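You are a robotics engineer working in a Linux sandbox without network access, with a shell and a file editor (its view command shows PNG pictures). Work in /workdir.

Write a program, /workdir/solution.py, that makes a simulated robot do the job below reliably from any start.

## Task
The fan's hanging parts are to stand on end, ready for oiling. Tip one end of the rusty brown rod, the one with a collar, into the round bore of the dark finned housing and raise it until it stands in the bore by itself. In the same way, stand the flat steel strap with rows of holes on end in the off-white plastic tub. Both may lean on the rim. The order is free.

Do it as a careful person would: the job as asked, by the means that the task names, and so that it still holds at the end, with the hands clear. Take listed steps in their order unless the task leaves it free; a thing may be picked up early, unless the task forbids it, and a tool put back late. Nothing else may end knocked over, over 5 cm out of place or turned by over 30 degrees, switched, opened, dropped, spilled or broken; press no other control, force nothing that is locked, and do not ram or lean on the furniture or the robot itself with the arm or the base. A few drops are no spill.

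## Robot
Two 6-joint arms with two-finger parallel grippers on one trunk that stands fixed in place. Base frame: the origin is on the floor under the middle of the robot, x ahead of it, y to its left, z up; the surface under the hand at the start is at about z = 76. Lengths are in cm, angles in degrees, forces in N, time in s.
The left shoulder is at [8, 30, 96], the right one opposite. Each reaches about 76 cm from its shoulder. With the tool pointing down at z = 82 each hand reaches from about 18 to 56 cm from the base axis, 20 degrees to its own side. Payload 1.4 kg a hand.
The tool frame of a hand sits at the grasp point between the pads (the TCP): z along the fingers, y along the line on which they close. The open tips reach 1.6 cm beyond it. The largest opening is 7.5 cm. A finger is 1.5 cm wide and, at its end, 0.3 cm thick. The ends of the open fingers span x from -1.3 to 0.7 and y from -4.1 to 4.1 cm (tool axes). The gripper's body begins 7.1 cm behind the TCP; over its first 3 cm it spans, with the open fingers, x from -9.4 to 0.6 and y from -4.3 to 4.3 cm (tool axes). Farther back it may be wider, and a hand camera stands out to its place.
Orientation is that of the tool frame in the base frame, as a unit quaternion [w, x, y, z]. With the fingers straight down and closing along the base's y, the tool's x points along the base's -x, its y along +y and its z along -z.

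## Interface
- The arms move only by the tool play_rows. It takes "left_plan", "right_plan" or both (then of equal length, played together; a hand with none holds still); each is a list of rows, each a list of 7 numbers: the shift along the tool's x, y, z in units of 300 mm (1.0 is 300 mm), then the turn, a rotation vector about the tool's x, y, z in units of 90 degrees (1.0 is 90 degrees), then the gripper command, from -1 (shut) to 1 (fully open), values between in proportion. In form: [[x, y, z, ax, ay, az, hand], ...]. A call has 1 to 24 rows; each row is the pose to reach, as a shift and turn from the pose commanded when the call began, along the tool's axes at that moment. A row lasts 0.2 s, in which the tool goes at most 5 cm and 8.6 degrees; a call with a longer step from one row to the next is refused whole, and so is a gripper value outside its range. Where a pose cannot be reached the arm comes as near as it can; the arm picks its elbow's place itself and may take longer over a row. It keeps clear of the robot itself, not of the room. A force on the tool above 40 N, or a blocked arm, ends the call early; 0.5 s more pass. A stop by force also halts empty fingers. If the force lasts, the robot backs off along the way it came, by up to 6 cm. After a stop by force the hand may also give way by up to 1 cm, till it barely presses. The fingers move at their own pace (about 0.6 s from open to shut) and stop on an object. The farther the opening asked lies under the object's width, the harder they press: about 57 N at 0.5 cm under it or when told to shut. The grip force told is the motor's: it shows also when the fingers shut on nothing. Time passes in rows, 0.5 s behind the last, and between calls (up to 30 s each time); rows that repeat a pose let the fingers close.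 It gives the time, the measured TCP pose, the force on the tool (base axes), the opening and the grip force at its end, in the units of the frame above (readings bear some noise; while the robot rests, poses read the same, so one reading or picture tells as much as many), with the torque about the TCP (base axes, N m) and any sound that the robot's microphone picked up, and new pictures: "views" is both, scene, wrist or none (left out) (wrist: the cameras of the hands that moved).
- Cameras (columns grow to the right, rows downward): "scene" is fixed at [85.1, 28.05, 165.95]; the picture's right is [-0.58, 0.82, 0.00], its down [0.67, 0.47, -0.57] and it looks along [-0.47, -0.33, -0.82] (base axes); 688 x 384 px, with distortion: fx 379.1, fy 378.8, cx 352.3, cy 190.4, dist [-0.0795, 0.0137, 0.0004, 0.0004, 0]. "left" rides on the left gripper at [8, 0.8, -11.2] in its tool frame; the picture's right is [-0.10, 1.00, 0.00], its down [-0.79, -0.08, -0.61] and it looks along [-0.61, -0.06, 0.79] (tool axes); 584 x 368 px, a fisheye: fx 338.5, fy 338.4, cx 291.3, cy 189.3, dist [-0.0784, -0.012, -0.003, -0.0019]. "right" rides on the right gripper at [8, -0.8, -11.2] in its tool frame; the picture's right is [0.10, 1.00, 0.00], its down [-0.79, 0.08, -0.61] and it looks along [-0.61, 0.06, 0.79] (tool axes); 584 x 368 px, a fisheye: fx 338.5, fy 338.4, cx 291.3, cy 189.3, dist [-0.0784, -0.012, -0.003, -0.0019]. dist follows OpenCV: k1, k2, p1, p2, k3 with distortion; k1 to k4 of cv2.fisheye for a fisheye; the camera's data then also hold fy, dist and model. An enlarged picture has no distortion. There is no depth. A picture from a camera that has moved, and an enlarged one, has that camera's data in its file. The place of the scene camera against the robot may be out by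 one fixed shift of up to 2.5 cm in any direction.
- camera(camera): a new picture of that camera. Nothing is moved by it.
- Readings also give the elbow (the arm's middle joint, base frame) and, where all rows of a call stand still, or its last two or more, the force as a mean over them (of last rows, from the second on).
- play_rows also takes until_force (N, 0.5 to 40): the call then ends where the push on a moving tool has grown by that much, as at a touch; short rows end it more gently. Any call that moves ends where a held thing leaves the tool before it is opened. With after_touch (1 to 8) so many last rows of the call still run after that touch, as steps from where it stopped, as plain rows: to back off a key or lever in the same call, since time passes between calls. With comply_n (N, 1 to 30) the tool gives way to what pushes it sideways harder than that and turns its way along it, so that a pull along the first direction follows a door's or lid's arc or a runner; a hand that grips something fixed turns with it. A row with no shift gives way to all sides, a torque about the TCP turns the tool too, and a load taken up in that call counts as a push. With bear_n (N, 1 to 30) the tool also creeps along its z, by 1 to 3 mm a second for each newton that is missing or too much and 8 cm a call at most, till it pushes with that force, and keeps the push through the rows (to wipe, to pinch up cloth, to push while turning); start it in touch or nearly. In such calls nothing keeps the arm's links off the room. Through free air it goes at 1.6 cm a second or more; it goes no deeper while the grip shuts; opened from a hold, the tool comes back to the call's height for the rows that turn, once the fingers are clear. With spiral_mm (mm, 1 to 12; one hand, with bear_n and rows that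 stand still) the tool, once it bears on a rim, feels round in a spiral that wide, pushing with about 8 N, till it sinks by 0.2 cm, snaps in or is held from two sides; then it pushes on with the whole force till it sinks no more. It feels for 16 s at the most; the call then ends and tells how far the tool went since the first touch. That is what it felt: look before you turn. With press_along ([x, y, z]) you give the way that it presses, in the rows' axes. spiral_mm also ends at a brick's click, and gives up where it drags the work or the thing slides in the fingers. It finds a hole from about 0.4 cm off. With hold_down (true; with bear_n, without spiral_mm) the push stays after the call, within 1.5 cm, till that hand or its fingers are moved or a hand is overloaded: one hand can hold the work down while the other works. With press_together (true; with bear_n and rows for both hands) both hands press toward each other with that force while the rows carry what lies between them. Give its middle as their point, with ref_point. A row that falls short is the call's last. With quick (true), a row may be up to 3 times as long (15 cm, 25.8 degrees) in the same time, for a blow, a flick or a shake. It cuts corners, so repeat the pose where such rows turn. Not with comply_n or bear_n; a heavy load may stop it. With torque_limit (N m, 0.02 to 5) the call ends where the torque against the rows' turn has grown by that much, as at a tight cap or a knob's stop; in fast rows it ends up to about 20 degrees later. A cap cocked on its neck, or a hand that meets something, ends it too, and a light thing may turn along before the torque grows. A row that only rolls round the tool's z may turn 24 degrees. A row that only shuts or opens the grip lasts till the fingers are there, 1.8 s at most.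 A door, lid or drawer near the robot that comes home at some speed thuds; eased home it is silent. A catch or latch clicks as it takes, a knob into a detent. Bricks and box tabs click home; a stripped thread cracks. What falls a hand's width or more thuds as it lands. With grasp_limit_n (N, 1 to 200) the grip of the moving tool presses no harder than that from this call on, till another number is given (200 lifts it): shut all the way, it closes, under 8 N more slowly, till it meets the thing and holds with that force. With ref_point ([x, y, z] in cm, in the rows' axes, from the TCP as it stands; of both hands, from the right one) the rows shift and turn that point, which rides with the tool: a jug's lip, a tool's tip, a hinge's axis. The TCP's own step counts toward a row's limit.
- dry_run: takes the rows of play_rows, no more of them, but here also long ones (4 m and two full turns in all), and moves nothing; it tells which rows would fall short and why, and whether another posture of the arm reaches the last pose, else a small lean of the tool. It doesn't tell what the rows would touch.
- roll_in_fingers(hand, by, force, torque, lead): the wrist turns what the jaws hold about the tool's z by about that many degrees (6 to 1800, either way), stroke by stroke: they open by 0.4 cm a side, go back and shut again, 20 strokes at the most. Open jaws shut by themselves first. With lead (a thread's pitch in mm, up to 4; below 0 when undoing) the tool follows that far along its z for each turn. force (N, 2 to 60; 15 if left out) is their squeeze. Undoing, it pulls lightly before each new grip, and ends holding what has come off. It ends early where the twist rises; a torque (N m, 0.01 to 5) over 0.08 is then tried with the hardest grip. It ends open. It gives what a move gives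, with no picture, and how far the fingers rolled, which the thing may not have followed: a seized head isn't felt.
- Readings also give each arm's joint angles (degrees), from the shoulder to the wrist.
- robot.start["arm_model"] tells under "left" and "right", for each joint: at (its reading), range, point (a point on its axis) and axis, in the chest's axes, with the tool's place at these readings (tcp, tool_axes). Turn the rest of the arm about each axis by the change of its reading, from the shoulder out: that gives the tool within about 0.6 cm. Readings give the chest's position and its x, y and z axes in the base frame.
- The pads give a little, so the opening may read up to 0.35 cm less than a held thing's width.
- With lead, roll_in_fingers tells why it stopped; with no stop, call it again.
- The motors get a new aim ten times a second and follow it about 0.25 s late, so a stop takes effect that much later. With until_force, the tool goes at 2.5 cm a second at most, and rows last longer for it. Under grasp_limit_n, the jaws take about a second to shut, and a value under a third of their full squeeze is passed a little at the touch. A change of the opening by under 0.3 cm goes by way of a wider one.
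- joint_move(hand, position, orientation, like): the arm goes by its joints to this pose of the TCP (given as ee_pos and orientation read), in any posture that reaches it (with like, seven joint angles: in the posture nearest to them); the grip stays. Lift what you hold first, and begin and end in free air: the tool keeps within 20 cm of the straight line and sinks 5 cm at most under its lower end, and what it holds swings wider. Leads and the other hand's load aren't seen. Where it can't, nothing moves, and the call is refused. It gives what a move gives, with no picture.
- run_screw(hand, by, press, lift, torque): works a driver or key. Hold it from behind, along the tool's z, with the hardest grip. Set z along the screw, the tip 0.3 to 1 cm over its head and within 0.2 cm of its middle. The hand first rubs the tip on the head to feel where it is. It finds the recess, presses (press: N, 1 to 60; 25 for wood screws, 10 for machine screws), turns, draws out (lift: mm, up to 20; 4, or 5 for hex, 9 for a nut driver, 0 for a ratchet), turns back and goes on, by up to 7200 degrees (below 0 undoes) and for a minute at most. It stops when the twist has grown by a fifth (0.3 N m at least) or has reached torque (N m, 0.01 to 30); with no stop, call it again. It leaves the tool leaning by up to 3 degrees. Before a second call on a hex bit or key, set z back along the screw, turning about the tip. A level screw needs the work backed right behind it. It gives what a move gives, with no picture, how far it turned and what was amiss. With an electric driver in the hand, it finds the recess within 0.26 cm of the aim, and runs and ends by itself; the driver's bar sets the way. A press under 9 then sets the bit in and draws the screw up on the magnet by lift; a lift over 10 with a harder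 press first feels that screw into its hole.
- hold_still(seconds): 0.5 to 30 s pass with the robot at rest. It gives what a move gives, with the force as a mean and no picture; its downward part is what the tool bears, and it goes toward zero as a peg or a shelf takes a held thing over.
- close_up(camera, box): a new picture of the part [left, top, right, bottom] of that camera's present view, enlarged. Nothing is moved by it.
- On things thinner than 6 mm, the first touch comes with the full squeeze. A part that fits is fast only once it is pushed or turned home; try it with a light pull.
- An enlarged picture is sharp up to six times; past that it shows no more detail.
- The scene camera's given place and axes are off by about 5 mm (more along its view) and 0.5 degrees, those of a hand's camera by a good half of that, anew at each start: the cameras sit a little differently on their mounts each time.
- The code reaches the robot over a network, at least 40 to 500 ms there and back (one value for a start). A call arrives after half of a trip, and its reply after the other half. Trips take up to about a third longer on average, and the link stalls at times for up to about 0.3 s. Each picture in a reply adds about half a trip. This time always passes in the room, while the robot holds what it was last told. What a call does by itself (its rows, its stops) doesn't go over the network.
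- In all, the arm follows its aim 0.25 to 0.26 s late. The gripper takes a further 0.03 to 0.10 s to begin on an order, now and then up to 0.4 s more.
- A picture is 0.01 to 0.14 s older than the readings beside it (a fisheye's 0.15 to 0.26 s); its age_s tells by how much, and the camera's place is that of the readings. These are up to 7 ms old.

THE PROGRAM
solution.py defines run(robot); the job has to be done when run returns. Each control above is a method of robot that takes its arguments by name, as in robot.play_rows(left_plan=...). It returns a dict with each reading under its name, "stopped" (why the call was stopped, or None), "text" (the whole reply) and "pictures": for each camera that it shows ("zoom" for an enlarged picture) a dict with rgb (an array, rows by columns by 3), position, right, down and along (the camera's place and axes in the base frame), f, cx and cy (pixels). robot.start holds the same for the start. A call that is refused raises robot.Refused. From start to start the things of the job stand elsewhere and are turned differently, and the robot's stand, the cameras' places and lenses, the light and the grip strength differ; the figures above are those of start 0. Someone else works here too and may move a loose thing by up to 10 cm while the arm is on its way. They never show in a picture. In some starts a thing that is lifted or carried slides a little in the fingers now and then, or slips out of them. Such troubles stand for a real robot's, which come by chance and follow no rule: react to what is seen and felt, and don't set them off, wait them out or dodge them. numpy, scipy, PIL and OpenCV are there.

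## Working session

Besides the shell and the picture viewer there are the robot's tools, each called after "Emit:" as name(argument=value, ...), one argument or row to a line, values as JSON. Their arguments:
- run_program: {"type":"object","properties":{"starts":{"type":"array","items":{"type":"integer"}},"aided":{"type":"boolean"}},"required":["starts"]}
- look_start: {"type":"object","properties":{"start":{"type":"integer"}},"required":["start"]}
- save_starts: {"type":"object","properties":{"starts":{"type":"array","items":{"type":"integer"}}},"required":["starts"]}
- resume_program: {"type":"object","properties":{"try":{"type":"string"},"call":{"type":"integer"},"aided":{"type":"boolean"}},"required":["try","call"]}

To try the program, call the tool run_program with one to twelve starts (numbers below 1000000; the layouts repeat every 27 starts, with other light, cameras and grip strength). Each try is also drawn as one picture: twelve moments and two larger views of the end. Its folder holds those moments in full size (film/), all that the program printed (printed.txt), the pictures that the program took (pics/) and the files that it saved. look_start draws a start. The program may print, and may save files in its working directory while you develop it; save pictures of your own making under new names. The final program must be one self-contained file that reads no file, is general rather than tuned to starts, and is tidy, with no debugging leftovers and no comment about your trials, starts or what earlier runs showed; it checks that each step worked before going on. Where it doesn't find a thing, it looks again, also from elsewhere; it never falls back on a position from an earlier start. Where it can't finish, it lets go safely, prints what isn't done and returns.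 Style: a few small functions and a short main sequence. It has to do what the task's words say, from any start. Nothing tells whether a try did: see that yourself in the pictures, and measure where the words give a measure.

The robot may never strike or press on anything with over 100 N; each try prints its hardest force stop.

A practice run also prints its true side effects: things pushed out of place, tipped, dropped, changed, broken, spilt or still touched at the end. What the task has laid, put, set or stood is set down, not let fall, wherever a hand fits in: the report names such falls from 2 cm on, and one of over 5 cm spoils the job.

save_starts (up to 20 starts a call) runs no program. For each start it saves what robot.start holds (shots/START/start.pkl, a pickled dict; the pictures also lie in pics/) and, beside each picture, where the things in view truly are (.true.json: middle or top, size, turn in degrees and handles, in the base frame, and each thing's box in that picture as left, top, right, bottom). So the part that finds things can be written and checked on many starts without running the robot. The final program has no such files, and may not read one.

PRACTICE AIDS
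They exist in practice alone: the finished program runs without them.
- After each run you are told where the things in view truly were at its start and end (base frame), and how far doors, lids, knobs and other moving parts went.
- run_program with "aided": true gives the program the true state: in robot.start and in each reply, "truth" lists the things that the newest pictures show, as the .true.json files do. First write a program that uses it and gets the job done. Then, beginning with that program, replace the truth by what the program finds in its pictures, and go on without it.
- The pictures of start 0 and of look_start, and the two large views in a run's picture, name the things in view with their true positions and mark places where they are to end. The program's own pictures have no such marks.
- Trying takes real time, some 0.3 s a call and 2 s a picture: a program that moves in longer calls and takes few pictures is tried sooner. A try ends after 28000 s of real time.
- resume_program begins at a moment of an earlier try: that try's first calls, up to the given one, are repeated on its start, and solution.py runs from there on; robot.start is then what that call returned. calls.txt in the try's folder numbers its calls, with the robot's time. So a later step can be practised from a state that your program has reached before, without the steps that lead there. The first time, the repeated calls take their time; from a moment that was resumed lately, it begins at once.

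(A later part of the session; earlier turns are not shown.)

```bash
cd /workdir; cat src/p5_plan.py src/p6_job.py
```

```text
# ---------------------------------------------------------------- planning

HOVER = 8.0
IMPOSSIBLE = 100.0
HANDOVER = 6.0


@dataclass
class Grasp:
    thing: Thing
    hand: str
    tool: np.ndarray        # the tool's pose in the thing's frame
    turned: int             # 180 if the hand faces the thing's other end
    offset: float           # from the thing's middle to the fingertips, away from the foot
    cost: float
    for_standing: bool


@dataclass
class Stand:
    """How a held thing goes into its vessel. Its x axis points to the foot."""
    thing: Thing
    droop: float            # how far the foot is let sink in the fingers at the lift
    facing: float           # bearing of the hand from the thing
    leaning: float          # bearing toward which the top leans
    entry_tilt: float

    def pose(self, vessel, height, tilt=None):
        """The thing's pose with its foot so high over the vessel's floor; it rises toward upright on the way down."""
        depth, (low_tilt, _, aside) = VESSEL[self.thing].z - VESSEL[self.thing].floor, LEAN[self.thing]
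        share = np.clip(height / (depth + 1), 0, 1)
        tilt = low_tilt + (self.entry_tilt - low_tilt) * share**2 if tilt is None else tilt
        foot = shift(*origin(vessel)) @ spin("z", self.leaning) @ shift(x=aside * (1 - share), z=height - depth)
        return foot @ spin("y", tilt) @ spin("z", self.facing - self.leaning) @ spin("y", 90) @ shift(x=-self.thing.half_length)


LEAN = {ROD: (7, 13, 0.0), STRAP: (9, 15, 1.8)}    # tilt at the touch, tilt at the release, foot's way off the middle


def opening(thing):
    return min(2 * thing.half_width + 3, 7.0)


def spine(thing):
    """Points that span a thing, in its frame."""
    return grid(np.linspace(-1, 1, 9) * thing.half_length, np.array([-1, 1]) * thing.half_width, [0]).reshape(-1, 3)


def drooped(tool, droop):
    """The tool's pose in the thing's frame after the thing has swung about the fingertips."""
    return tool @ shift(*FINGERTIP) @ spin("y", droop) @ shift(*-FINGERTIP)


def strain(room, wanted, needed=-np.inf):
    return (np.clip(wanted - room, 0, 3 * wanted) / wanted) ** 2 + IMPOSSIBLE * (room < needed)


def arm_room(world, hand, q, width, but, over_bench):
    """Least distances of hand and forearm from what is surely there and from what is suspected."""
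    _, elbow, forearm, wrist, tool = links(hand, q)
    joints = np.stack([origin(wrist), origin(forearm), origin(elbow + forearm) / 2], -2)
    points = np.concatenate([apply(tool, np.concatenate(hand_parts(width))), joints], -2)
    girth = np.r_[np.zeros(points.shape[-2] - 3), 4.5, 4.5, 4.5]
    return [(room - girth).min(-1) for room in world.room(points, but, over_bench)]


def hand_cost(world, hand, tools, width, but, reach=0.5, over_bench=False):
    """How awkward tool poses are: near the arm's limits, or near something."""
    q, spare = inverse(hand, tools)
    cost = 3 * strain(spare, reach + 3, reach) + (q[..., 4] / 90) ** 2
    ok = cost < IMPOSSIBLE
    sure, suspected = arm_room(world, hand, q[ok], width, but, over_bench)
    cost[ok] += 6 * strain(sure, 3, 0.6) + 3 * strain(suspected, 2.5)
    return cost


def route(world, arm, goal):
    """Stations in joint space that take the arm and its load to the goal by the clearest of many ways."""
    chance = np.random.default_rng(0)
    detours = chance.normal(0, 1, (150, 1, 6)) + chance.normal(0, 0.5, (150, 2, 6))
    detours *= np.linspace(0, 1, 150)[:, None, None] * (10, 25, 25, 30, 10, 15)
    start = arm.angles() + arm.error
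    knots = np.linspace(start, goal, 4) + np.pad(detours, ((0, 0), (1, 1), (0, 0)))
    knots[:, 1:3] = knots[:, 1:3].clip(JOINT_LOW + 6, JOINT_HIGH - 6)
    q = np.linspace(knots[:, :-1], knots[:, 1:], 7, endpoint=False, axis=2).reshape(len(knots), -1, 6)
    carried = [arm.load.thing] if arm.load else []
    rooms = np.array(arm_room(world, arm.hand, q, arm.opening, carried, True))
    tools = forward(arm.hand, q)
    if arm.load:
        points = apply(tools @ inv(arm.load.tool), spine(arm.load.thing))
        rooms = np.minimum(rooms, np.min(world.room(points, carried, True), -1))
    tight = 2 * strain(rooms[0], 8, 1.5) + strain(rooms[1], 6) + strain(inverse(arm.hand, tools)[1], 2)
    travel = norm(np.diff(knots, axis=1), axis=-1).sum(1)
    return knots[np.argmin((tight.mean(1) + 0.02) * (travel + 60))][1:]


def grasps(thing):
    """All the ways in which a hand might take a lying thing."""
    offsets, sideways = ((-10, -6, -1.5, 1, 3.5, 7, 10), (-35, -18, 0, 18, 35)) if thing is ROD else ((-4, 0, 4.7), (0,))
    for hand, turned, offset, pitch, side in itertools.product(SIDE, (0, 180), offsets, (-20, 0, 12, 24), sideways):
        tips = shift(x=-offset, z=TABLE - thing.z + 1.2 * abs(np.tan(np.radians(side))))
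        tool = spin("z", turned) @ tips @ spin("x", 180 + side) @ spin("y", pitch) @ shift(*-FINGERTIP)
        if thing is ROD:
            cost = (pitch / 35) ** 2 + (side / 15) ** 2 + ((offset + (-1.4 if turned else 1.4)) / 4) ** 2
        else:
            cost = (pitch / 22) ** 2
        yield Grasp(thing, hand, tool, turned, offset, cost, 0 < offset < 8 and not side and (thing is STRAP or not turned))


def grasp_cost(world, thing, poses, grasp):
    tools = poses @ grasp.tool
    both = np.stack([tools, tools @ shift(z=-HOVER)])
    return hand_cost(world, grasp.hand, both, opening(thing), [thing]).max(0) + grasp.cost


def best_stand(world, grasp, may_droop=True):
    """The cheapest way to stand the thing up from this grasp, and its cost."""
    thing = grasp.thing
    vessel = world.places[VESSEL[thing]]
    depth = VESSEL[thing].z - VESSEL[thing].floor
    x, y, _ = arm_base(grasp.hand) - origin(vessel)
    leans, droops, tilts = (range(0, 360, 45), (0,), (8, 20)) if thing is ROD else ((0, 180), (0, 30, 45) if may_droop else (0,), (9, 24))
    choices = np.array(list(itertools.product(droops, np.degrees(np.arctan2(y, x)) + np.arange(-90, 91, 10), leans, tilts))).T
    choices[2] += choices[1]
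    stands = Stand(thing, *choices)
    held = drooped(spin("z", grasp.turned) @ grasp.tool, stands.droop)
    leaning = stands.pose(vessel, 0, LEAN[thing][1]) @ held
    path = [stands.pose(vessel, height) @ held for height in (depth + 5, depth / 2, 0)] + [leaning, leaning @ shift(z=-7)]
    costs = hand_cost(world, grasp.hand, np.stack(path), 2 * thing.half_width + 2, [thing], 2, True)
    costs = costs.max(0) + costs.mean(0) / 2 + (stands.entry_tilt / 30) ** 2 + 1.0 * (stands.droop > 0)
    return costs.min(), Stand(thing, *choices[:, costs.argmin()])


def pinned(thing, poses):
    """Whether the thing lies too close to the plinth to be lifted."""
    over = apply(poses, spine(thing))
    over[..., 2] = PLINTH[2].mean()
    return box_distance(PLINTH, over).min(-1) < 2


def between(start, end, share):
    """Poses on the bench that lead from one to another."""
    turn = (heading(end) - heading(start) + 180) % 360 - 180
    place = origin(start) + np.multiply.outer(share, origin(end) - origin(start))
    return shift(*np.moveaxis(place, -1, 0)) @ spin("z", heading(start) + np.multiply.outer(share, turn))


def heading(pose):
    return np.degrees(np.arctan2(pose[..., 1, 0], pose[..., 0, 0]))


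def spots(world, thing):
    """Poses on bare bench, clear of everything, where the thing could be put down; many are near where it lies."""
    now, chance = world.places[thing], np.random.default_rng(0)
    far = shift(*chance.uniform((15, -60), (62, 60), (4000, 2)).T, thing.z) @ spin("z", chance.uniform(0, 360, 4000))
    near = shift(*chance.normal(0, 9, (2, 1500))) @ now @ spin("z", chance.normal(0, 25, 1500))
    picks = []
    for poses, count in ((far, 300), (near, 120)):
        points = apply(poses, spine(thing))
        clear = (lookup(world.free, points).min(1) > 2) & (world.room(points, [thing])[0].min(1) > 3.5) & ~pinned(thing, poses)
        picks.append(poses[clear][:count])
    return np.concatenate(picks)


def slide_cost(world, thing, ends):
    """How awkward it is to slide the thing straight to these poses."""
    points = apply(between(world.places[thing], ends, np.linspace(0.15, 1, 8)), spine(thing))
    sure, suspected = world.room(points, [thing])
    return (6 * strain(sure.min((0, 2)), 1.5, 0.3) + 4 * strain(suspected.min(2), 1).mean(0)
            + norm(np.diff(points, axis=0), axis=-1).sum(0).max(1) / 8)


def resting_place(world, grasp):
    """A pose of the tool, near where it took the thing, in which it can well lay it down again."""
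    tools = spots(world, grasp.thing) @ grasp.tool
    costs = hand_cost(world, grasp.hand, np.stack([tools, shift(z=2 * HOVER) @ tools]), opening(grasp.thing), [grasp.thing])
    return tools[np.argmin(costs.max(0) + norm(origin(tools) - origin(world.places[grasp.thing]), axis=1) / 20)]


def plan(world, thing):
    """The next move for a lying thing: a grasp, and either a way to stand it up or a better spot to put it."""
    now, options = world.places[thing], list(grasps(thing))
    stuck = pinned(thing, now)
    stands = [best_stand(world, grasp) if grasp.for_standing else (np.inf, None) for grasp in options]
    finish = np.array([cost for cost, _ in stands])
    take = np.array([grasp_cost(world, thing, now[None], grasp)[0] for grasp in options])
    best = np.argmin(take + finish)
    cheapest = (np.inf if stuck else take[best] + finish[best], options[best], stands[best][1])
    if cheapest[0] > HANDOVER:
        places = spots(world, thing)
        useful = (finish < IMPOSSIBLE) | (take < IMPOSSIBLE) | [grasp.cost < 0.5 for grasp in options]
        hold = np.array([grasp_cost(world, thing, places, grasp) if use else np.full(len(places), np.inf) for grasp, use in zip(options, useful)])
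        rest = (hold + finish[:, None]).min(0)
        rest = np.minimum(rest, (hold + HANDOVER + (hold + rest).min(1, keepdims=True)).min(0))
        way = slide_cost(world, thing, places) if stuck else norm(origin(places) - origin(now), axis=1) / 40
        total = take[:, None] + HANDOVER + way + hold + rest
        if total.size and total.min() < cheapest[0]:
            best, spot = np.unravel_index(total.argmin(), total.shape)
            cheapest = (total.min(), options[best], places[spot])
    if cheapest[0] >= IMPOSSIBLE:
        raise Trouble(f"no way is seen to take the {thing.name} to the {VESSEL[thing].name}")
    return cheapest


# ---------------------------------------------------------------- looking

LOOKOUTS = ((-5, 0), (-50, 0), (-15, -110), (5, 110), (40, 0))
PARKED = 85


def go(world, arm, tool):
    """Swing to a tool pose through free air; the other arm gets out of the way first."""
    for other in world.arms.values():
        if other is not arm:
            park(world, other)
    arm.swing(*route(world, arm, inverse(arm.hand, tool)[0]))
    arm.settle(tool)


def park(world, arm):
    if np.abs(arm.angles() - lookout(arm.hand, PARKED)).max() > 10:
        arm.swing(*route(world, arm, lookout(arm.hand, PARKED)))


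def survey(world, turn):
    """Look over the bench with all cameras, find the job's things and chart the rest."""
    views = []
    for arm in world.arms.values():
        for q in [lookout(arm.hand, outward + turn, roll) for outward, roll in LOOKOUTS] + [lookout(arm.hand, PARKED)]:
            if arm_room(world, arm.hand, q, OPEN, (), True)[0] > 4:
                arm.opening = 0.4
                arm.swing(*route(world, arm, q))
                views.append(world.snap(arm.hand))
    views += world.tiles()
    world.views, world.matches = [], []
    world.register(views, rough=True)
    world.outline_bench()
    for thing, vessel in VESSEL.items():
        for wanted in (thing, vessel) if thing not in world.stood else ():
            pose = find(views, wanted, shift(z=wanted.z), WORKSPACE, lambda points: -1.0 * (lookup(world.off_bench, points) > 14))
            world.places.pop(wanted, None)
            if pose is not None:
                world.places[wanted] = collar_first(views, pose) if wanted is ROD else pose
    world.chart(views)


def look_again(world, arm, thing, within):
    """The pose of a thing near its known place, from new pictures, or None."""
    known = world.places[thing]
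    views = world.zoom_on(known, thing.half_length + within + 5) + [world.snap(arm.hand)]
    world.register(views)
    return find(views, thing, known, square(within), nearness(known, 0.006))


def look_at_load(world, arm):
    """Learn from the hand's camera how the load now sits in the fingers. Returns how far it has swung."""
    check_hold(arm, arm.load.thing)
    grip = shift(x=-arm.load.offset)
    view = world.snap(arm.hand)
    angle = swung(view, arm.load.thing, arm.reading() @ inv(arm.load.tool) @ grip)
    if abs(angle) > 5:
        arm.load.tool = grip @ spin("y", -angle) @ inv(grip) @ arm.load.tool
    return abs(angle)


# ---------------------------------------------------------------- handling

def holds(arm, thing):
    return -0.6 < arm.width() - 2 * thing.half_width < 1


def check_hold(arm, thing):
    if not holds(arm, thing):
        raise Trouble(f"the {arm.hand} hand does not hold the {thing.name}")


def apart(thing, pose, other):
    return norm(apply(pose, spine(thing)) - apply(other, spine(thing)), axis=1).max()


def pick(world, arm, grasp):
    """Grip a lying thing. False if it is no longer where the grasp was planned."""
    thing = grasp.thing
    planned = world.places[thing]
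    arm.opening = opening(thing)
    go(world, arm, planned @ grasp.tool @ shift(z=-HOVER))
    for height in (HOVER, HOVER / 2):
        arm.settle(world.places[thing] @ grasp.tool @ shift(z=-height))
        pose = look_again(world, arm, thing, 12)
        if pose is None:
            raise Trouble(f"the {thing.name} is no longer seen")
        world.places[thing] = pose
        if apart(thing, pose, planned) > 2.5:
            return False
    tool = world.places[thing] @ grasp.tool
    arm.settle(tool @ shift(z=-HOVER / 2))
    if arm.sink(lambda height: tool @ shift(z=-height), HOVER / 2) > 1.8:
        raise Trouble(f"the fingers met something over the {thing.name}")
    arm.grip(0)
    check_hold(arm, thing)
    arm.grasp, arm.load = grasp, replace(grasp, tool=spin("z", grasp.turned) @ grasp.tool, turned=0)
    return True


def lift(arm, droop=0):
    """Raise the load. With a droop, its foot stays on the bench at first while the slack fingers act as a hinge."""
    load = arm.load
    if droop:
        foot = shift(x=load.thing.half_length)
        angles = np.linspace(0, droop, 10)
        arm.grip(0, force=8)
        arm.play(arm.aim @ inv(load.tool) @ foot @ spin("y", angles) @ inv(foot) @ drooped(load.tool, angles))
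        arm.grip(0)
        load.tool = drooped(load.tool, droop)
    arm.move(shift(z=HOVER + 3) @ arm.pose())
    check_hold(arm, load.thing)


def release(arm, width, back):
    arm.load = None
    arm.grip(width)
    arm.move(arm.pose() @ shift(z=-back))


def slide(world, arm, grasp, spot):
    """Draw the load along the bench."""
    start = world.places[grasp.thing]
    level = shift(z=arm.pose()[2, 3] + 0.4 - (start @ grasp.tool)[2, 3])
    for pose in between(start, spot, np.linspace(0, 1, int(apart(grasp.thing, start, spot) / 2) + 2)):
        arm.move(level @ pose @ grasp.tool)
    release(arm, opening(grasp.thing), HOVER)


def put_down(world, arm, tool):
    """Carry the load to where the tool has this pose, and lay it on the bench; an end that hangs low swings back up."""
    thing = arm.load.thing
    height = HOVER + thing.z - apply(tool @ inv(arm.load.tool), spine(thing))[:, 2].min()
    go(world, arm, shift(z=height) @ tool)
    check_hold(arm, thing)
    height = arm.sink(lambda height: shift(z=height) @ tool, height)
    if height > 1.2:
        arm.grip(0, force=8)
        arm.sink(lambda height: shift(z=height) @ tool, arm.pose()[2, 3] - tool[2, 3])
    release(arm, opening(thing), HOVER)


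def insert(world, arm, stand):
    """Carry the load over its vessel, lower its foot to the floor, lean it toward the rim and let go."""
    thing = arm.load.thing
    vessel = VESSEL[thing]
    top = vessel.z - vessel.floor + 5
    for _ in range(4):
        go(world, arm, stand.pose(world.places[vessel], top) @ arm.load.tool)
        planned, seen = world.places[vessel], look_again(world, arm, vessel, 12)
        place = world.places[vessel] = planned if seen is None else seen
        if look_at_load(world, arm) < 8 and norm(origin(place) - origin(planned)) < 2.5:
            break
        stand = best_stand(world, arm.load, may_droop=False)[1]
    held = arm.load.tool
    arm.settle(stand.pose(place, top) @ held)
    height = arm.sink(lambda height: stand.pose(place, height) @ held, top)
    if height > top - 9:
        raise Trouble(f"the {thing.name} did not go into the {vessel.name}")
    leaning = stand.pose(place, height, LEAN[thing][1])
    arm.move(leaning @ held)
    check_hold(arm, thing)
    world.places[thing] = leaning
    world.stood.add(thing)
    release(arm, 2 * thing.half_width + 2, 7)


def let_go(world, arm):
    """After trouble: lay back what the hand has raised, open the fingers and draw clear."""
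    if arm.load and holds(arm, arm.load.thing) and arm.pose()[2, 3] > TABLE + 5:
        arm.move(shift(z=6) @ arm.pose())
        put_down(world, arm, resting_place(world, arm.grasp))
    elif arm.load or arm.pose()[2, 3] < TABLE + HOVER:
        release(arm, max(arm.width() + 2, 5), HOVER)


# ---------------------------------------------------------------- the job

def stand_up(world, thing):
    """Move a lying thing about until one hand can take it to its vessel, and stand it there."""
    for _ in range(6):
        for needed in (thing, VESSEL[thing]):
            if needed not in world.places:
                raise Trouble(f"the {needed.name} is not found")
        _, grasp, target = plan(world, thing)
        arm = world.arms[grasp.hand]
        stuck = pinned(thing, world.places[thing])
        if not pick(world, arm, grasp):
            continue
        if isinstance(target, Stand):
            lift(arm, target.droop)
            return insert(world, arm, target)
        if stuck:
            slide(world, arm, grasp, target)
        else:
            lift(arm)
            put_down(world, arm, target @ grasp.tool)
        world.places[thing] = target
    raise Trouble(f"the {thing.name} could not be brought within reach")


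def run(robot):
    world = World(robot)
    for arm in world.arms.values():
        arm.move(shift(z=10) @ arm.pose())
    survey(world, 0)
    for turn in (12, -12, 6, -6):
        for thing in [thing for thing in VESSEL if thing not in world.stood]:
            try:
                stand_up(world, thing)
            except (Trouble, robot.Refused) as trouble:
                print(trouble)
                for arm in world.arms.values():
                    let_go(world, arm)
                survey(world, turn)
    for arm in world.arms.values():
        park(world, arm)
```

```bash
cd /workdir; cat src/p2_view.py src/p3_find.py
```

```text
# ---------------------------------------------------------------- pictures

WORKSPACE = np.array([[-5.0, 100.0], [-90.0, 90.0]])


def plane(bounds, step, z):
    return grid(*(np.arange(low, high, step) for low, high in bounds), [z])[:, :, 0]


def square(half):
    return np.array([[-half, half]] * 2, float)


def blur(image, weight, sigma):
    """Gaussian mean of the image over the weighted pixels."""
    weight = weight.astype(np.float32)
    return cv2.GaussianBlur(image * weight, (0, 0), sigma) / (cv2.GaussianBlur(weight, (0, 0), sigma) + 1e-5)


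class View:
    """A picture with its camera. Colours are relative to the bench top, and NaN where the robot is in the way."""

    def __init__(self, camera, picture, arms):
        self.camera, self.picture = camera, picture
        self.q = arms[camera].angles() if camera in arms else None
        self.given = shift(*picture["position"])
        self.given[:3, :3] = np.transpose([picture["right"], picture["down"], picture["along"]])
        self.pose = self.given
        self.colour = picture["rgb"].astype(np.float32)
        self.colour[self.hidden(arms)] = np.nan
        seen = self.sample(plane(WORKSPACE, 1.0, TABLE)).reshape(-1, 3)
        seen = seen[np.isfinite(seen[:, 0])]
        seen = seen[np.argsort(seen.sum(1))] if len(seen) > 20 else np.full((20, 3), np.nan)
        self.colour /= np.median(seen[int(0.6 * len(seen)):int(0.95 * len(seen))], 0) + 1

    def project(self, points):
        """Pixels of points in the base frame; NaN for those far off the camera's axis."""
        x, y, z = np.tensordot(self.pose[:3, :3], points - origin(self.pose), (0, -1)).astype(np.float32)
        off_axis = np.hypot(x, y) + 1e-9
        angle = np.arctan2(off_axis, z)
        angle = np.where(angle < 1.3, angle, np.nan)
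        lens = self.picture
        radius, terms = (angle, 4) if lens.get("model") == "fisheye" else (np.tan(angle), 2)
        bulge = np.polyval(np.float32([1, *lens.get("dist", ())[:terms]])[::-1], radius * radius)
        scale = lens["f"] * radius * bulge / off_axis
        return np.stack([x * scale + lens["cx"], y * scale + lens["cy"]], -1)

    def hidden(self, arms):
        """Mask of the pixels that show the robot or lie outside the lens's circle."""
        parts = [box(*PLINTH, 12), box(*COLUMN, 12)]
        for arm in arms.values():
            parts += arm_parts(arm.hand, arm.angles(), arm.width())
        mask = np.zeros(self.colour.shape[:2], np.uint8)
        for part in parts:
            pixels = self.project(part)
            pixels = pixels[np.isfinite(pixels[:, 0])].astype(np.int32)
            if len(pixels) > 2 and norm(part.mean(0) - origin(self.pose)) > 5:
                cv2.fillConvexPoly(mask, cv2.convexHull(pixels), 1)
        if self.q is not None:
            rows, columns = np.indices(mask.shape)
            mask[np.hypot(columns - self.picture["cx"], rows - self.picture["cy"]) > 305] = 1
        return cv2.dilate(mask, np.ones((11, 11))) > 0

    def sample(self, points, image=None):
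        """Colours seen along the lines of sight through a 2-D array of points."""
        pixels = np.nan_to_num(self.project(points), nan=-9).astype(np.float32)
        image = self.colour if image is None else image
        return cv2.remap(image, pixels, None, cv2.INTER_LINEAR, borderValue=(np.nan,) * 4)

    def bare(self):
        """1 where the picture shows the smooth, light bench top, 0 where something else, NaN where the robot."""
        grey = np.log(np.nan_to_num(self.colour.mean(-1)) + 0.1)
        smooth = np.abs(cv2.GaussianBlur(grey, (0, 0), 1) - cv2.GaussianBlur(grey, (0, 0), 3)) < 0.07
        light = likeness(cv2.GaussianBlur(self.colour, (3, 3), 0), BENCH) > 0.5
        return cv2.morphologyEx(np.float32(smooth & light), cv2.MORPH_OPEN, np.ones((7, 7))) + 0 * self.colour[..., 0]

    def find_marks(self):
        """Scratches and stains of the bench top: their directions from the camera, and descriptors."""
        coarse = plane(WORKSPACE, 2.0, TABLE)
        near = coarse[np.isfinite(self.sample(coarse)[..., 0]) & (norm(coarse - origin(self.pose), axis=-1) < self.picture["f"] / 5)]
        self.rays, self.marks = np.zeros((0, 3)), np.zeros((0, 128), np.float32)
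        if len(near) < 20:
            return
        points = plane(np.c_[near.min(0), near.max(0)][:2], 0.12, TABLE)
        grey = np.nan_to_num(self.sample(points).mean(-1))
        light = cv2.erode(np.uint8(grey > 0.55), np.ones((5, 5)))
        grey = np.log(grey + 0.1)
        detail = np.clip(128 + 1500.0 * light * (blur(grey, light, 1.2) - blur(grey, light, 10)), 0, 255)
        keys, marks = cv2.SIFT_create(2500, contrastThreshold=0.015).detectAndCompute(np.uint8(detail), light)
        if keys:
            places = points[0, 0] + 0.12 * np.array([(key.pt[1], key.pt[0], 0) for key in keys])
            self.rays = apply(inv(self.pose), places)
            self.marks = np.sqrt(marks / marks.sum(1, keepdims=True))


def on_table(poses, rays):
    """Where rays, given in their cameras' frames, meet the bench top."""
    way = np.einsum("...ij,...j->...i", poses[..., :3, :3], rays)
    return (origin(poses) + way * (TABLE - poses[..., 2, 3:]) / way[..., 2:])[..., :2]


def common_marks(a, b, gate):
    """Pairs of rays along which two views see the same marks of the bench top, at most the gate apart."""
    if min(len(a.rays), len(b.rays)) < 20 or norm(origin(a.pose) - origin(b.pose)) < 4 * gate:
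        return []
    at_a, at_b = on_table(a.pose, a.rays), on_table(b.pose, b.rays)
    shared = np.flatnonzero(KDTree(at_b).query(at_a)[0] < 2)
    apart = cdist(at_a[shared], at_b)
    alike = np.where(apart < 7, a.marks[shared] @ b.marks.T, 0)
    rows, j = np.arange(len(shared)), alike.argmax(1)
    first, alike[rows, j] = alike[rows, j], 0
    sure = (1 - first < 0.64 * (1 - alike.max(1))) & (apart[rows, j] < gate)
    i, j = shared[sure], j[sure]
    if len(set(j)) < 15:
        return []
    agree = cv2.findHomography(at_a[i], at_b[j], cv2.RANSAC, 0.3)[1].ravel() > 0
    i, j = i[agree], j[agree]
    if len(set(j)) < 15 or abs(at_a[i].std(0).sum() / at_b[j].std(0).sum() - 1) > 0.15:
        return []
    return list(zip(a.rays[i], b.rays[j]))[::1 + len(i) // 30]


def adjust(views, matches):
    """Correct the cameras' poses so that matched marks coincide. Returns each arm's joint errors."""
    handheld = {hand: [n for n, view in enumerate(views) if view.camera == hand] for hand in SIDE}
    q = {hand: np.array([views[n].q for n in handheld[hand]]) for hand in SIDE}
    mounts = {hand: inv(forward(hand, q[hand])) @ [views[n].given for n in handheld[hand]] for hand in SIDE}
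    scene = [n for n, view in enumerate(views) if view.camera == "scene"]
    first, second, rays_a, rays_b = (np.array([match[k] for match in matches]) for k in range(4))
    spread = np.array([[1.2] * 3 + [0.4] * 3] + [[0.2] * 3 + [0.25] * 3] * 2 + [[1.3] * 6] * 2 + [[0.4] * 6] * sum(map(len, q.values())))

    def unpack(x):
        x = x.reshape(-1, 6) * spread
        poses = np.array([view.given for view in views])
        poses[scene] = poses[scene] @ to_pose(x[0])
        own = dict(zip(SIDE, np.split(x[5:], [len(q["left"])])))
        for k, hand in enumerate(SIDE):
            poses[handheld[hand]] = forward(hand, q[hand] + x[3 + k] + own[hand]) @ mounts[hand] @ to_pose(x[1 + k])
        return poses, {hand: (x[3 + k], own[hand][-1]) for k, hand in enumerate(SIDE)}

    def misfit(x):
        poses = unpack(x)[0]
        gaps = (on_table(poses[first], rays_a) - on_table(poses[second], rays_b)).ravel() / 0.2
        return np.r_[x, gaps / (1 + gaps**2) ** 0.25]

    x = np.zeros(spread.size)
    poses, errors = unpack(least_squares(misfit, x, method="lm", max_nfev=7 * len(x)).x if matches else x)
    for view, pose in zip(views, poses):
        view.pose = pose
    return errors


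# ---------------------------------------------------------------- finding things

@dataclass(frozen=True)
class Thing:
    """A thing's outline (a rounded rectangle at height z) and its ranges of lightness, warmth and redness."""
    name: str
    half_length: float
    half_width: float
    rounding: float
    z: float
    colour: tuple
    floor: float = TABLE
    wall: float = 0.0

    def distance(self, points):
        """Signed distance from the outline, in the thing's own frame."""
        over = np.abs(points[..., :2]) - (self.half_length, self.half_width) + self.rounding
        return norm(np.maximum(over, 0), axis=-1) + np.minimum(over.max(-1), 0) - self.rounding


ROD = Thing("rod", 15.2, 1.2, 0, TABLE + 1.4, ((0.0, 0.55), (0.2, 0.8), (0.04, 0.2)))
STRAP = Thing("strap", 7.0, 2.2, 0, TABLE + 0.4, ((0.2, 0.85), (0.05, 0.3), (-0.05, 0.04)))
HOUSING = Thing("housing", 5.0, 5.0, 5.0, TABLE + 13.5, ((-1, 0.32), (0.12, 0.7), (0.0, 0.15)), TABLE, 2.7)
TUB = Thing("tub", 5.2, 5.2, 5.2, TABLE + 8.7, ((0.15, 1.4), (0.08, 0.45), (-0.12, 0.015)), TABLE + 0.7, 0.3)
BENCH = ((0.6, 1.6), (-0.12, 0.22), (-0.06, 0.04))
VESSEL = {ROD: HOUSING, STRAP: TUB}


def tints(colour):
    red, green, blue = np.moveaxis(np.log(colour + 0.05), -1, 0)
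    return colour.mean(-1), red - blue, (red + blue) / 2 - green


def likeness(colour, ranges):
    """1 for colours well within the ranges, 0 for those well outside."""
    within = [np.minimum(tint - low, high - tint) / soft for tint, (low, high), soft in zip(tints(colour), ranges, (0.12, 0.08, 0.025))]
    return np.clip(np.min(within, 0) + 0.5, 0, 1)


def evidence(views, thing, points, step, lowest):
    """Over a plane of points, averaged over the views: seen at all, the thing's colour, and the lie of edges."""
    normal = np.cross(points[1, 0] - points[0, 0], points[0, 1] - points[0, 0]) / step**2
    total = np.zeros((4,) + points.shape[:2], np.float32)
    for view in views:
        if np.isnan(view.sample(points[::6, ::6])).all():
            continue
        sight = points - origin(view.pose)
        colour = view.sample(points)
        colour[(np.abs(sight @ normal) < 0.3 * norm(sight, axis=-1)) | (points[..., 2] < lowest)] = np.nan
        grey, warmth, _ = tints(colour)
        slopes = [np.gradient(cv2.GaussianBlur(tint, (5, 5), 0.18 / step), step) for tint in (np.log(grey + 0.1), 3 * warmth)]
        doubled = np.array([(dx + 1j * dy) ** 2 for dx, dy in slopes])
        edge = doubled.sum(0) * (np.abs(doubled).sum(0) + 0.04) ** -1
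        total += np.nan_to_num([np.isfinite(grey), likeness(colour, thing.colour), edge.real, edge.imag])
    return total / np.maximum(total[0], 1)


def best_fit(views, thing, frame, bounds, step, turns, prior, lowest=0):
    """How well (1 at best) and where the outline fits best in the frame's plane. The prior scores places."""
    margin = step * np.ceil((thing.half_length + 2.5) / step)
    points = apply(frame, plane(bounds + (-margin, margin), step, 0))
    seen, like, edge_cos, edge_sin = evidence(views, thing, points, step, lowest)
    patch = plane(square(margin) + (0, step / 2), step, 0)
    inner = (slice(len(patch) // 2, -(len(patch) // 2)),) * 2
    bonus = prior(points[inner])
    fits = []
    for turn in [0] if thing.rounding else turns:
        distance = thing.distance(apply(spin("z", -turn), patch))
        dx, dy = np.gradient(distance, step)
        inside, outside, rim = (k / k.sum() for k in (distance < -0.2, np.abs(distance - 1.5) < 0.7, np.exp(-(distance / 0.25) ** 2)))
        contrast = inside - (0.1 if thing.rounding else 0.5) * outside
        layers = [(seen, inside), (like, contrast), (edge_cos, rim * (dx**2 - dy**2)), (edge_sin, rim * 2 * dx * dy)]
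        shown, filled, *edges = (cv2.filter2D(image, -1, kernel)[inner] for image, kernel in layers)
        score = (filled + (sum(edges) - shown) / 2) / (0.25 + 0.75 * shown) + bonus
        pose = frame @ spin("z", turn)
        pose[:3, 3] = points[inner].reshape(-1, 3)[score.argmax()]
        fits.append((score.max(), pose))
    return max(fits, key=lambda fit: fit[0])


def nearness(pose, weight):
    return lambda points: -weight * norm(points - origin(pose), axis=-1)


def find(views, thing, frame, bounds, prior):
    """The pose of a thing lying or standing on the bench, or None."""
    score, pose = best_fit(views, thing, frame, bounds, 0.35, np.arange(-90, 90, 4), prior)
    score, pose = best_fit(views, thing, pose, square(1.5), 0.12, np.arange(-4, 4.1), nearness(pose, 0.004))
    return pose if score > 0.45 else None


def collar_first(views, pose):
    """The rod's pose with x toward its lighter, warmer collar."""
    spots = apply(pose, grid([-12.7, -7, 7, 12.7], np.linspace(-0.7, 0.7, 8), [0])[:, :, 0])
    votes = 0
    for view in views:
        grey, warmth, _ = tints(view.sample(spots).mean(1))
        glow = np.log(grey + 0.05) + 2 * warmth
        votes += np.nan_to_num(np.clip(glow[[0, 3]] - glow[[1, 2]] - 0.25, -0.3, 0.3)) @ (-1, 1)
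    return pose if votes >= 0 else pose @ spin("z", 180)


def swung(view, thing, grip):
    """By what angle a held thing's foot has sunk about the grip, a frame between the pads; told by the taper of its sides."""
    grey = cv2.GaussianBlur(np.log(view.picture["rgb"].mean(-1, dtype=np.float32) + 10), (1, 5), 0)
    step = np.abs(np.roll(grey, 1, 1) - np.roll(grey, -1, 1))
    step /= step + 0.08
    along, widths = np.linspace(1.5, 6, 24), 0
    lines = grid(*[np.arange(0.55, 1.3, 0.007) * thing.half_width] * 2).reshape(-1, 2)
    for side in (1, -1):
        outermost = step - (np.roll(step, 3 * side, 1) + np.roll(step, 5 * side, 1)) / 2
        points = apply(grip, origin(shift(along, side * np.linspace(*lines.T, len(along), axis=1))))
        widths = widths + lines[np.nansum(view.sample(points, outermost), 1).argmax()]
    eye = origin(inv(grip) @ view.pose)
    near, far = eye + (origin(shift(along[[0, -1]])) - eye) * 2 * thing.half_width / widths[:, None]
    x, _, z = far - (near + (0, 0, -0.4)) / 2
    return np.degrees(np.arctan2(-z, x))
```

```bash
cd /workdir; cat src/p4_world.py; ls dev runs | head -150
```

```text
# ---------------------------------------------------------------- what is known of the bench

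CELL = 0.5


def lookout(hand, outward, roll=0):
    """Joint angles from which the hand's camera overlooks the bench; with a roll it looks back from farther out."""
    shoulder = 20 if roll else -5
    return np.array([SIDE[hand] * outward, shoulder, 91 - shoulder, 83, 0, SIDE[hand] * roll])


def lookup(chart, points):
    index = ((points[..., :2] - WORKSPACE[:, 0]) / CELL + 0.5).astype(int)
    return chart[index[..., 0].clip(0, chart.shape[0] - 1), index[..., 1].clip(0, chart.shape[1] - 1)]


def box_distance(bounds, points):
    over = np.abs(points - bounds.mean(1)) - np.ptp(bounds, axis=1) / 2
    return norm(np.maximum(over, 0), axis=-1) + np.minimum(over.max(-1), 0)


def body_distance(thing, pose, points):
    """Distance from a thing's body; a vessel's reaches from its rim down to the bench."""
    local = (points - origin(pose)) @ pose[:3, :3]
    if thing in VESSEL:
        return box_distance(np.outer([thing.half_length, thing.half_width, thing.z - TABLE], [-1, 1]), local)
    beside, above = thing.distance(local) - thing.wall, local[..., 2]
    return np.hypot(np.maximum(beside, 0), np.maximum(above, 0)) + np.minimum(np.maximum(beside, above), 0)


class World:
    """The arms, the places of the job's things and a chart of everything else."""

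    def __init__(self, robot):
        self.robot = robot
        self.arms = {hand: Arm(robot, hand) for hand in SIDE}
        self.errors = {hand: np.zeros(6) for hand in SIDE}
        self.scene = View("scene", robot.start["pictures"]["scene"], self.arms)
        self.views, self.matches, self.places, self.stood = [], [], {}, set()
        self.ceiling = np.zeros(plane(WORKSPACE, CELL, 0).shape[:2])
        self.off_bench = self.free = self.ceiling

    def snap(self, hand):
        return View(hand, self.robot.camera(camera=hand)["pictures"][hand], self.arms)

    def zoom(self, corners):
        """A list with an enlarged scene picture that holds the given pixels; empty if they are out of view."""
        low, high = np.nan_to_num([corners.min(0), corners.max(0)]).clip(0, self.scene.colour.shape[1::-1]).astype(int)
        if min(high - low) < 20:
            return []
        view = View("scene", self.robot.close_up(camera="scene", box=[*low.tolist(), *high.tolist()])["pictures"]["zoom"], self.arms)
        view.pose = self.scene.pose
        return [view]

    def zoom_on(self, pose, radius):
        return self.zoom(self.scene.project(origin(pose) + circle(radius, 12)))

    def tiles(self):
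        """Enlarged scene pictures of all that the arms could reach."""
        reach = plane(WORKSPACE, 3, TABLE).reshape(-1, 3)
        pixels = self.scene.project(reach[(reach[:, 0] > 10) & (norm(reach[:, :2], axis=1) < 85)])
        size = np.array(self.scene.colour.shape[1::-1]) / 3
        boxes = [np.array([corner - 0.04, corner + 1.04]) * size for corner in grid(range(3), range(3)).reshape(-1, 2)]
        return [view for low, high in boxes if ((pixels > low) & (pixels < high)).all(1).sum() > 12 for view in self.zoom(np.array([low, high]))]

    def register(self, views, rough=False):
        """Tie new views to the known ones, and so learn where the cameras and the hands truly are."""
        known = len(self.views)
        for view in views:
            if view.q is not None:
                view.pose = forward(view.camera, view.q + self.errors[view.camera]) @ inv(forward(view.camera, view.q)) @ view.given
            view.find_marks()
        self.views += views
        pairs = [(n, m, a, b) for (m, b), (n, a) in itertools.combinations(enumerate(self.views), 2) if n >= known and m < 24]
        if rough:
            adjust(self.views, [(n, m, *rays) for n, m, a, b in pairs if (a.q is None) != (b.q is None) for rays in common_marks(a, b, 7)])
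        self.matches += [(n, m, *rays) for n, m, a, b in pairs for rays in common_marks(a, b, 2)]
        for hand, (steady, latest) in adjust(self.views + [self.scene], self.matches).items():
            self.errors[hand] = steady
            self.arms[hand].error = steady + latest * (views[-1].camera == hand)

    def outline_bench(self):
        """Chart the distance from the stretch of bench whose marks were matched."""
        marks = [(on_table(self.views[n].pose, a), on_table(self.views[m].pose, b)) for n, m, a, b in self.matches]
        marks = np.array([a for a, b in marks if norm(a - b) < 0.2])
        beyond = np.ones(self.ceiling.shape, np.uint8)
        if len(marks):
            cv2.fillConvexPoly(beyond, cv2.convexHull(np.int32((marks - WORKSPACE[:, 0]) / CELL)[:, ::-1].copy()), 0)
            self.off_bench = ndimage.distance_transform_edt(beyond) * CELL

    def chart(self, views):
        """Carve away all space through which some view sees bare bench; other things may stand in what is left."""
        points = plane(WORKSPACE, CELL, TABLE)
        masks = [view.bare() for view in views]
        solid, heights = np.ones(points.shape[:2], bool), np.zeros(points.shape[:2])
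        for height in range(19):
            seen = np.array([view.sample(points + (0, 0, height), mask) for view, mask in zip(views, masks)])
            if height == 0:
                free = (seen >= 0.5).sum(0) > (seen < 0.5).sum(0)
            solid &= (seen < 0.5).any(0) & ~(seen >= 0.5).any(0)
            heights += solid
        for thing, pose in self.places.items():
            if thing not in self.stood and thing is not HOUSING:
                own = thing.distance(apply(inv(pose), points)) < (2 if thing is ROD else 1.2)
                heights[own], free[own] = 0, True
        heights[box_distance(PLINTH, points + (0, 0, 7)) < 5] = 0
        cone = -2.5 * norm(plane(square(3) + (0, CELL), CELL, 0), axis=-1)
        self.ceiling = ndimage.grey_dilation(np.where(heights > 0, TABLE + heights + 0.5, TABLE - 20), structure=cone)
        patches = ndimage.label(free & (self.off_bench < 1))[0]
        bench = patches == 1 + np.bincount(patches.ravel(), minlength=2)[1:].argmax()
        self.free = ndimage.distance_transform_edt(ndimage.binary_closing(bench)) * CELL

    def room(self, points, but=(), over_bench=False):
        """Distances from what is surely there (the robot's trunk, the job's things) and from what the chart only suspects."""
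        sure = [box_distance(part, points) for part in (PLINTH, COLUMN)] + [points[..., 2] - TABLE] * over_bench
        sure += [body_distance(thing, pose, points) for thing, pose in self.places.items() if thing not in but]
        return np.min(sure, 0), (points[..., 2] - lookup(self.ceiling, points)) / 1.5
dev:
__pycache__
err0.pkl
err17.pkl
err25.pkl
exp.py
h1.py
h2.py
h3.py
h4.py
kin.py
lib.py
m1.py
m2.py
m3.py
m4.py
m5.py
m6.py
off.py
pr.py
probe2.py
t1.py
tab2.py
tail.py
v1.py
v10.py
v2.py
v3.py
v4.py
v5.py
v6.py
v7.py
v8.py
v9.py
work.py

runs:
003_start0
004_start2
005_start0
005_start17
005_start25
006_start0
007_start25
008_start25
009_start1
009_start16
009_start18
009_start20
009_start22
009_start24
009_start26
009_start3
009_start7
009_start8
010_start28
010_start29
010_start30
010_start45
010_start47
011_start22
011_start25
012_start22
012_start25
013_start25
014_start0
014_start1
014_start2
014_start3
014_start4
014_start5
014_start7
014_start8
```

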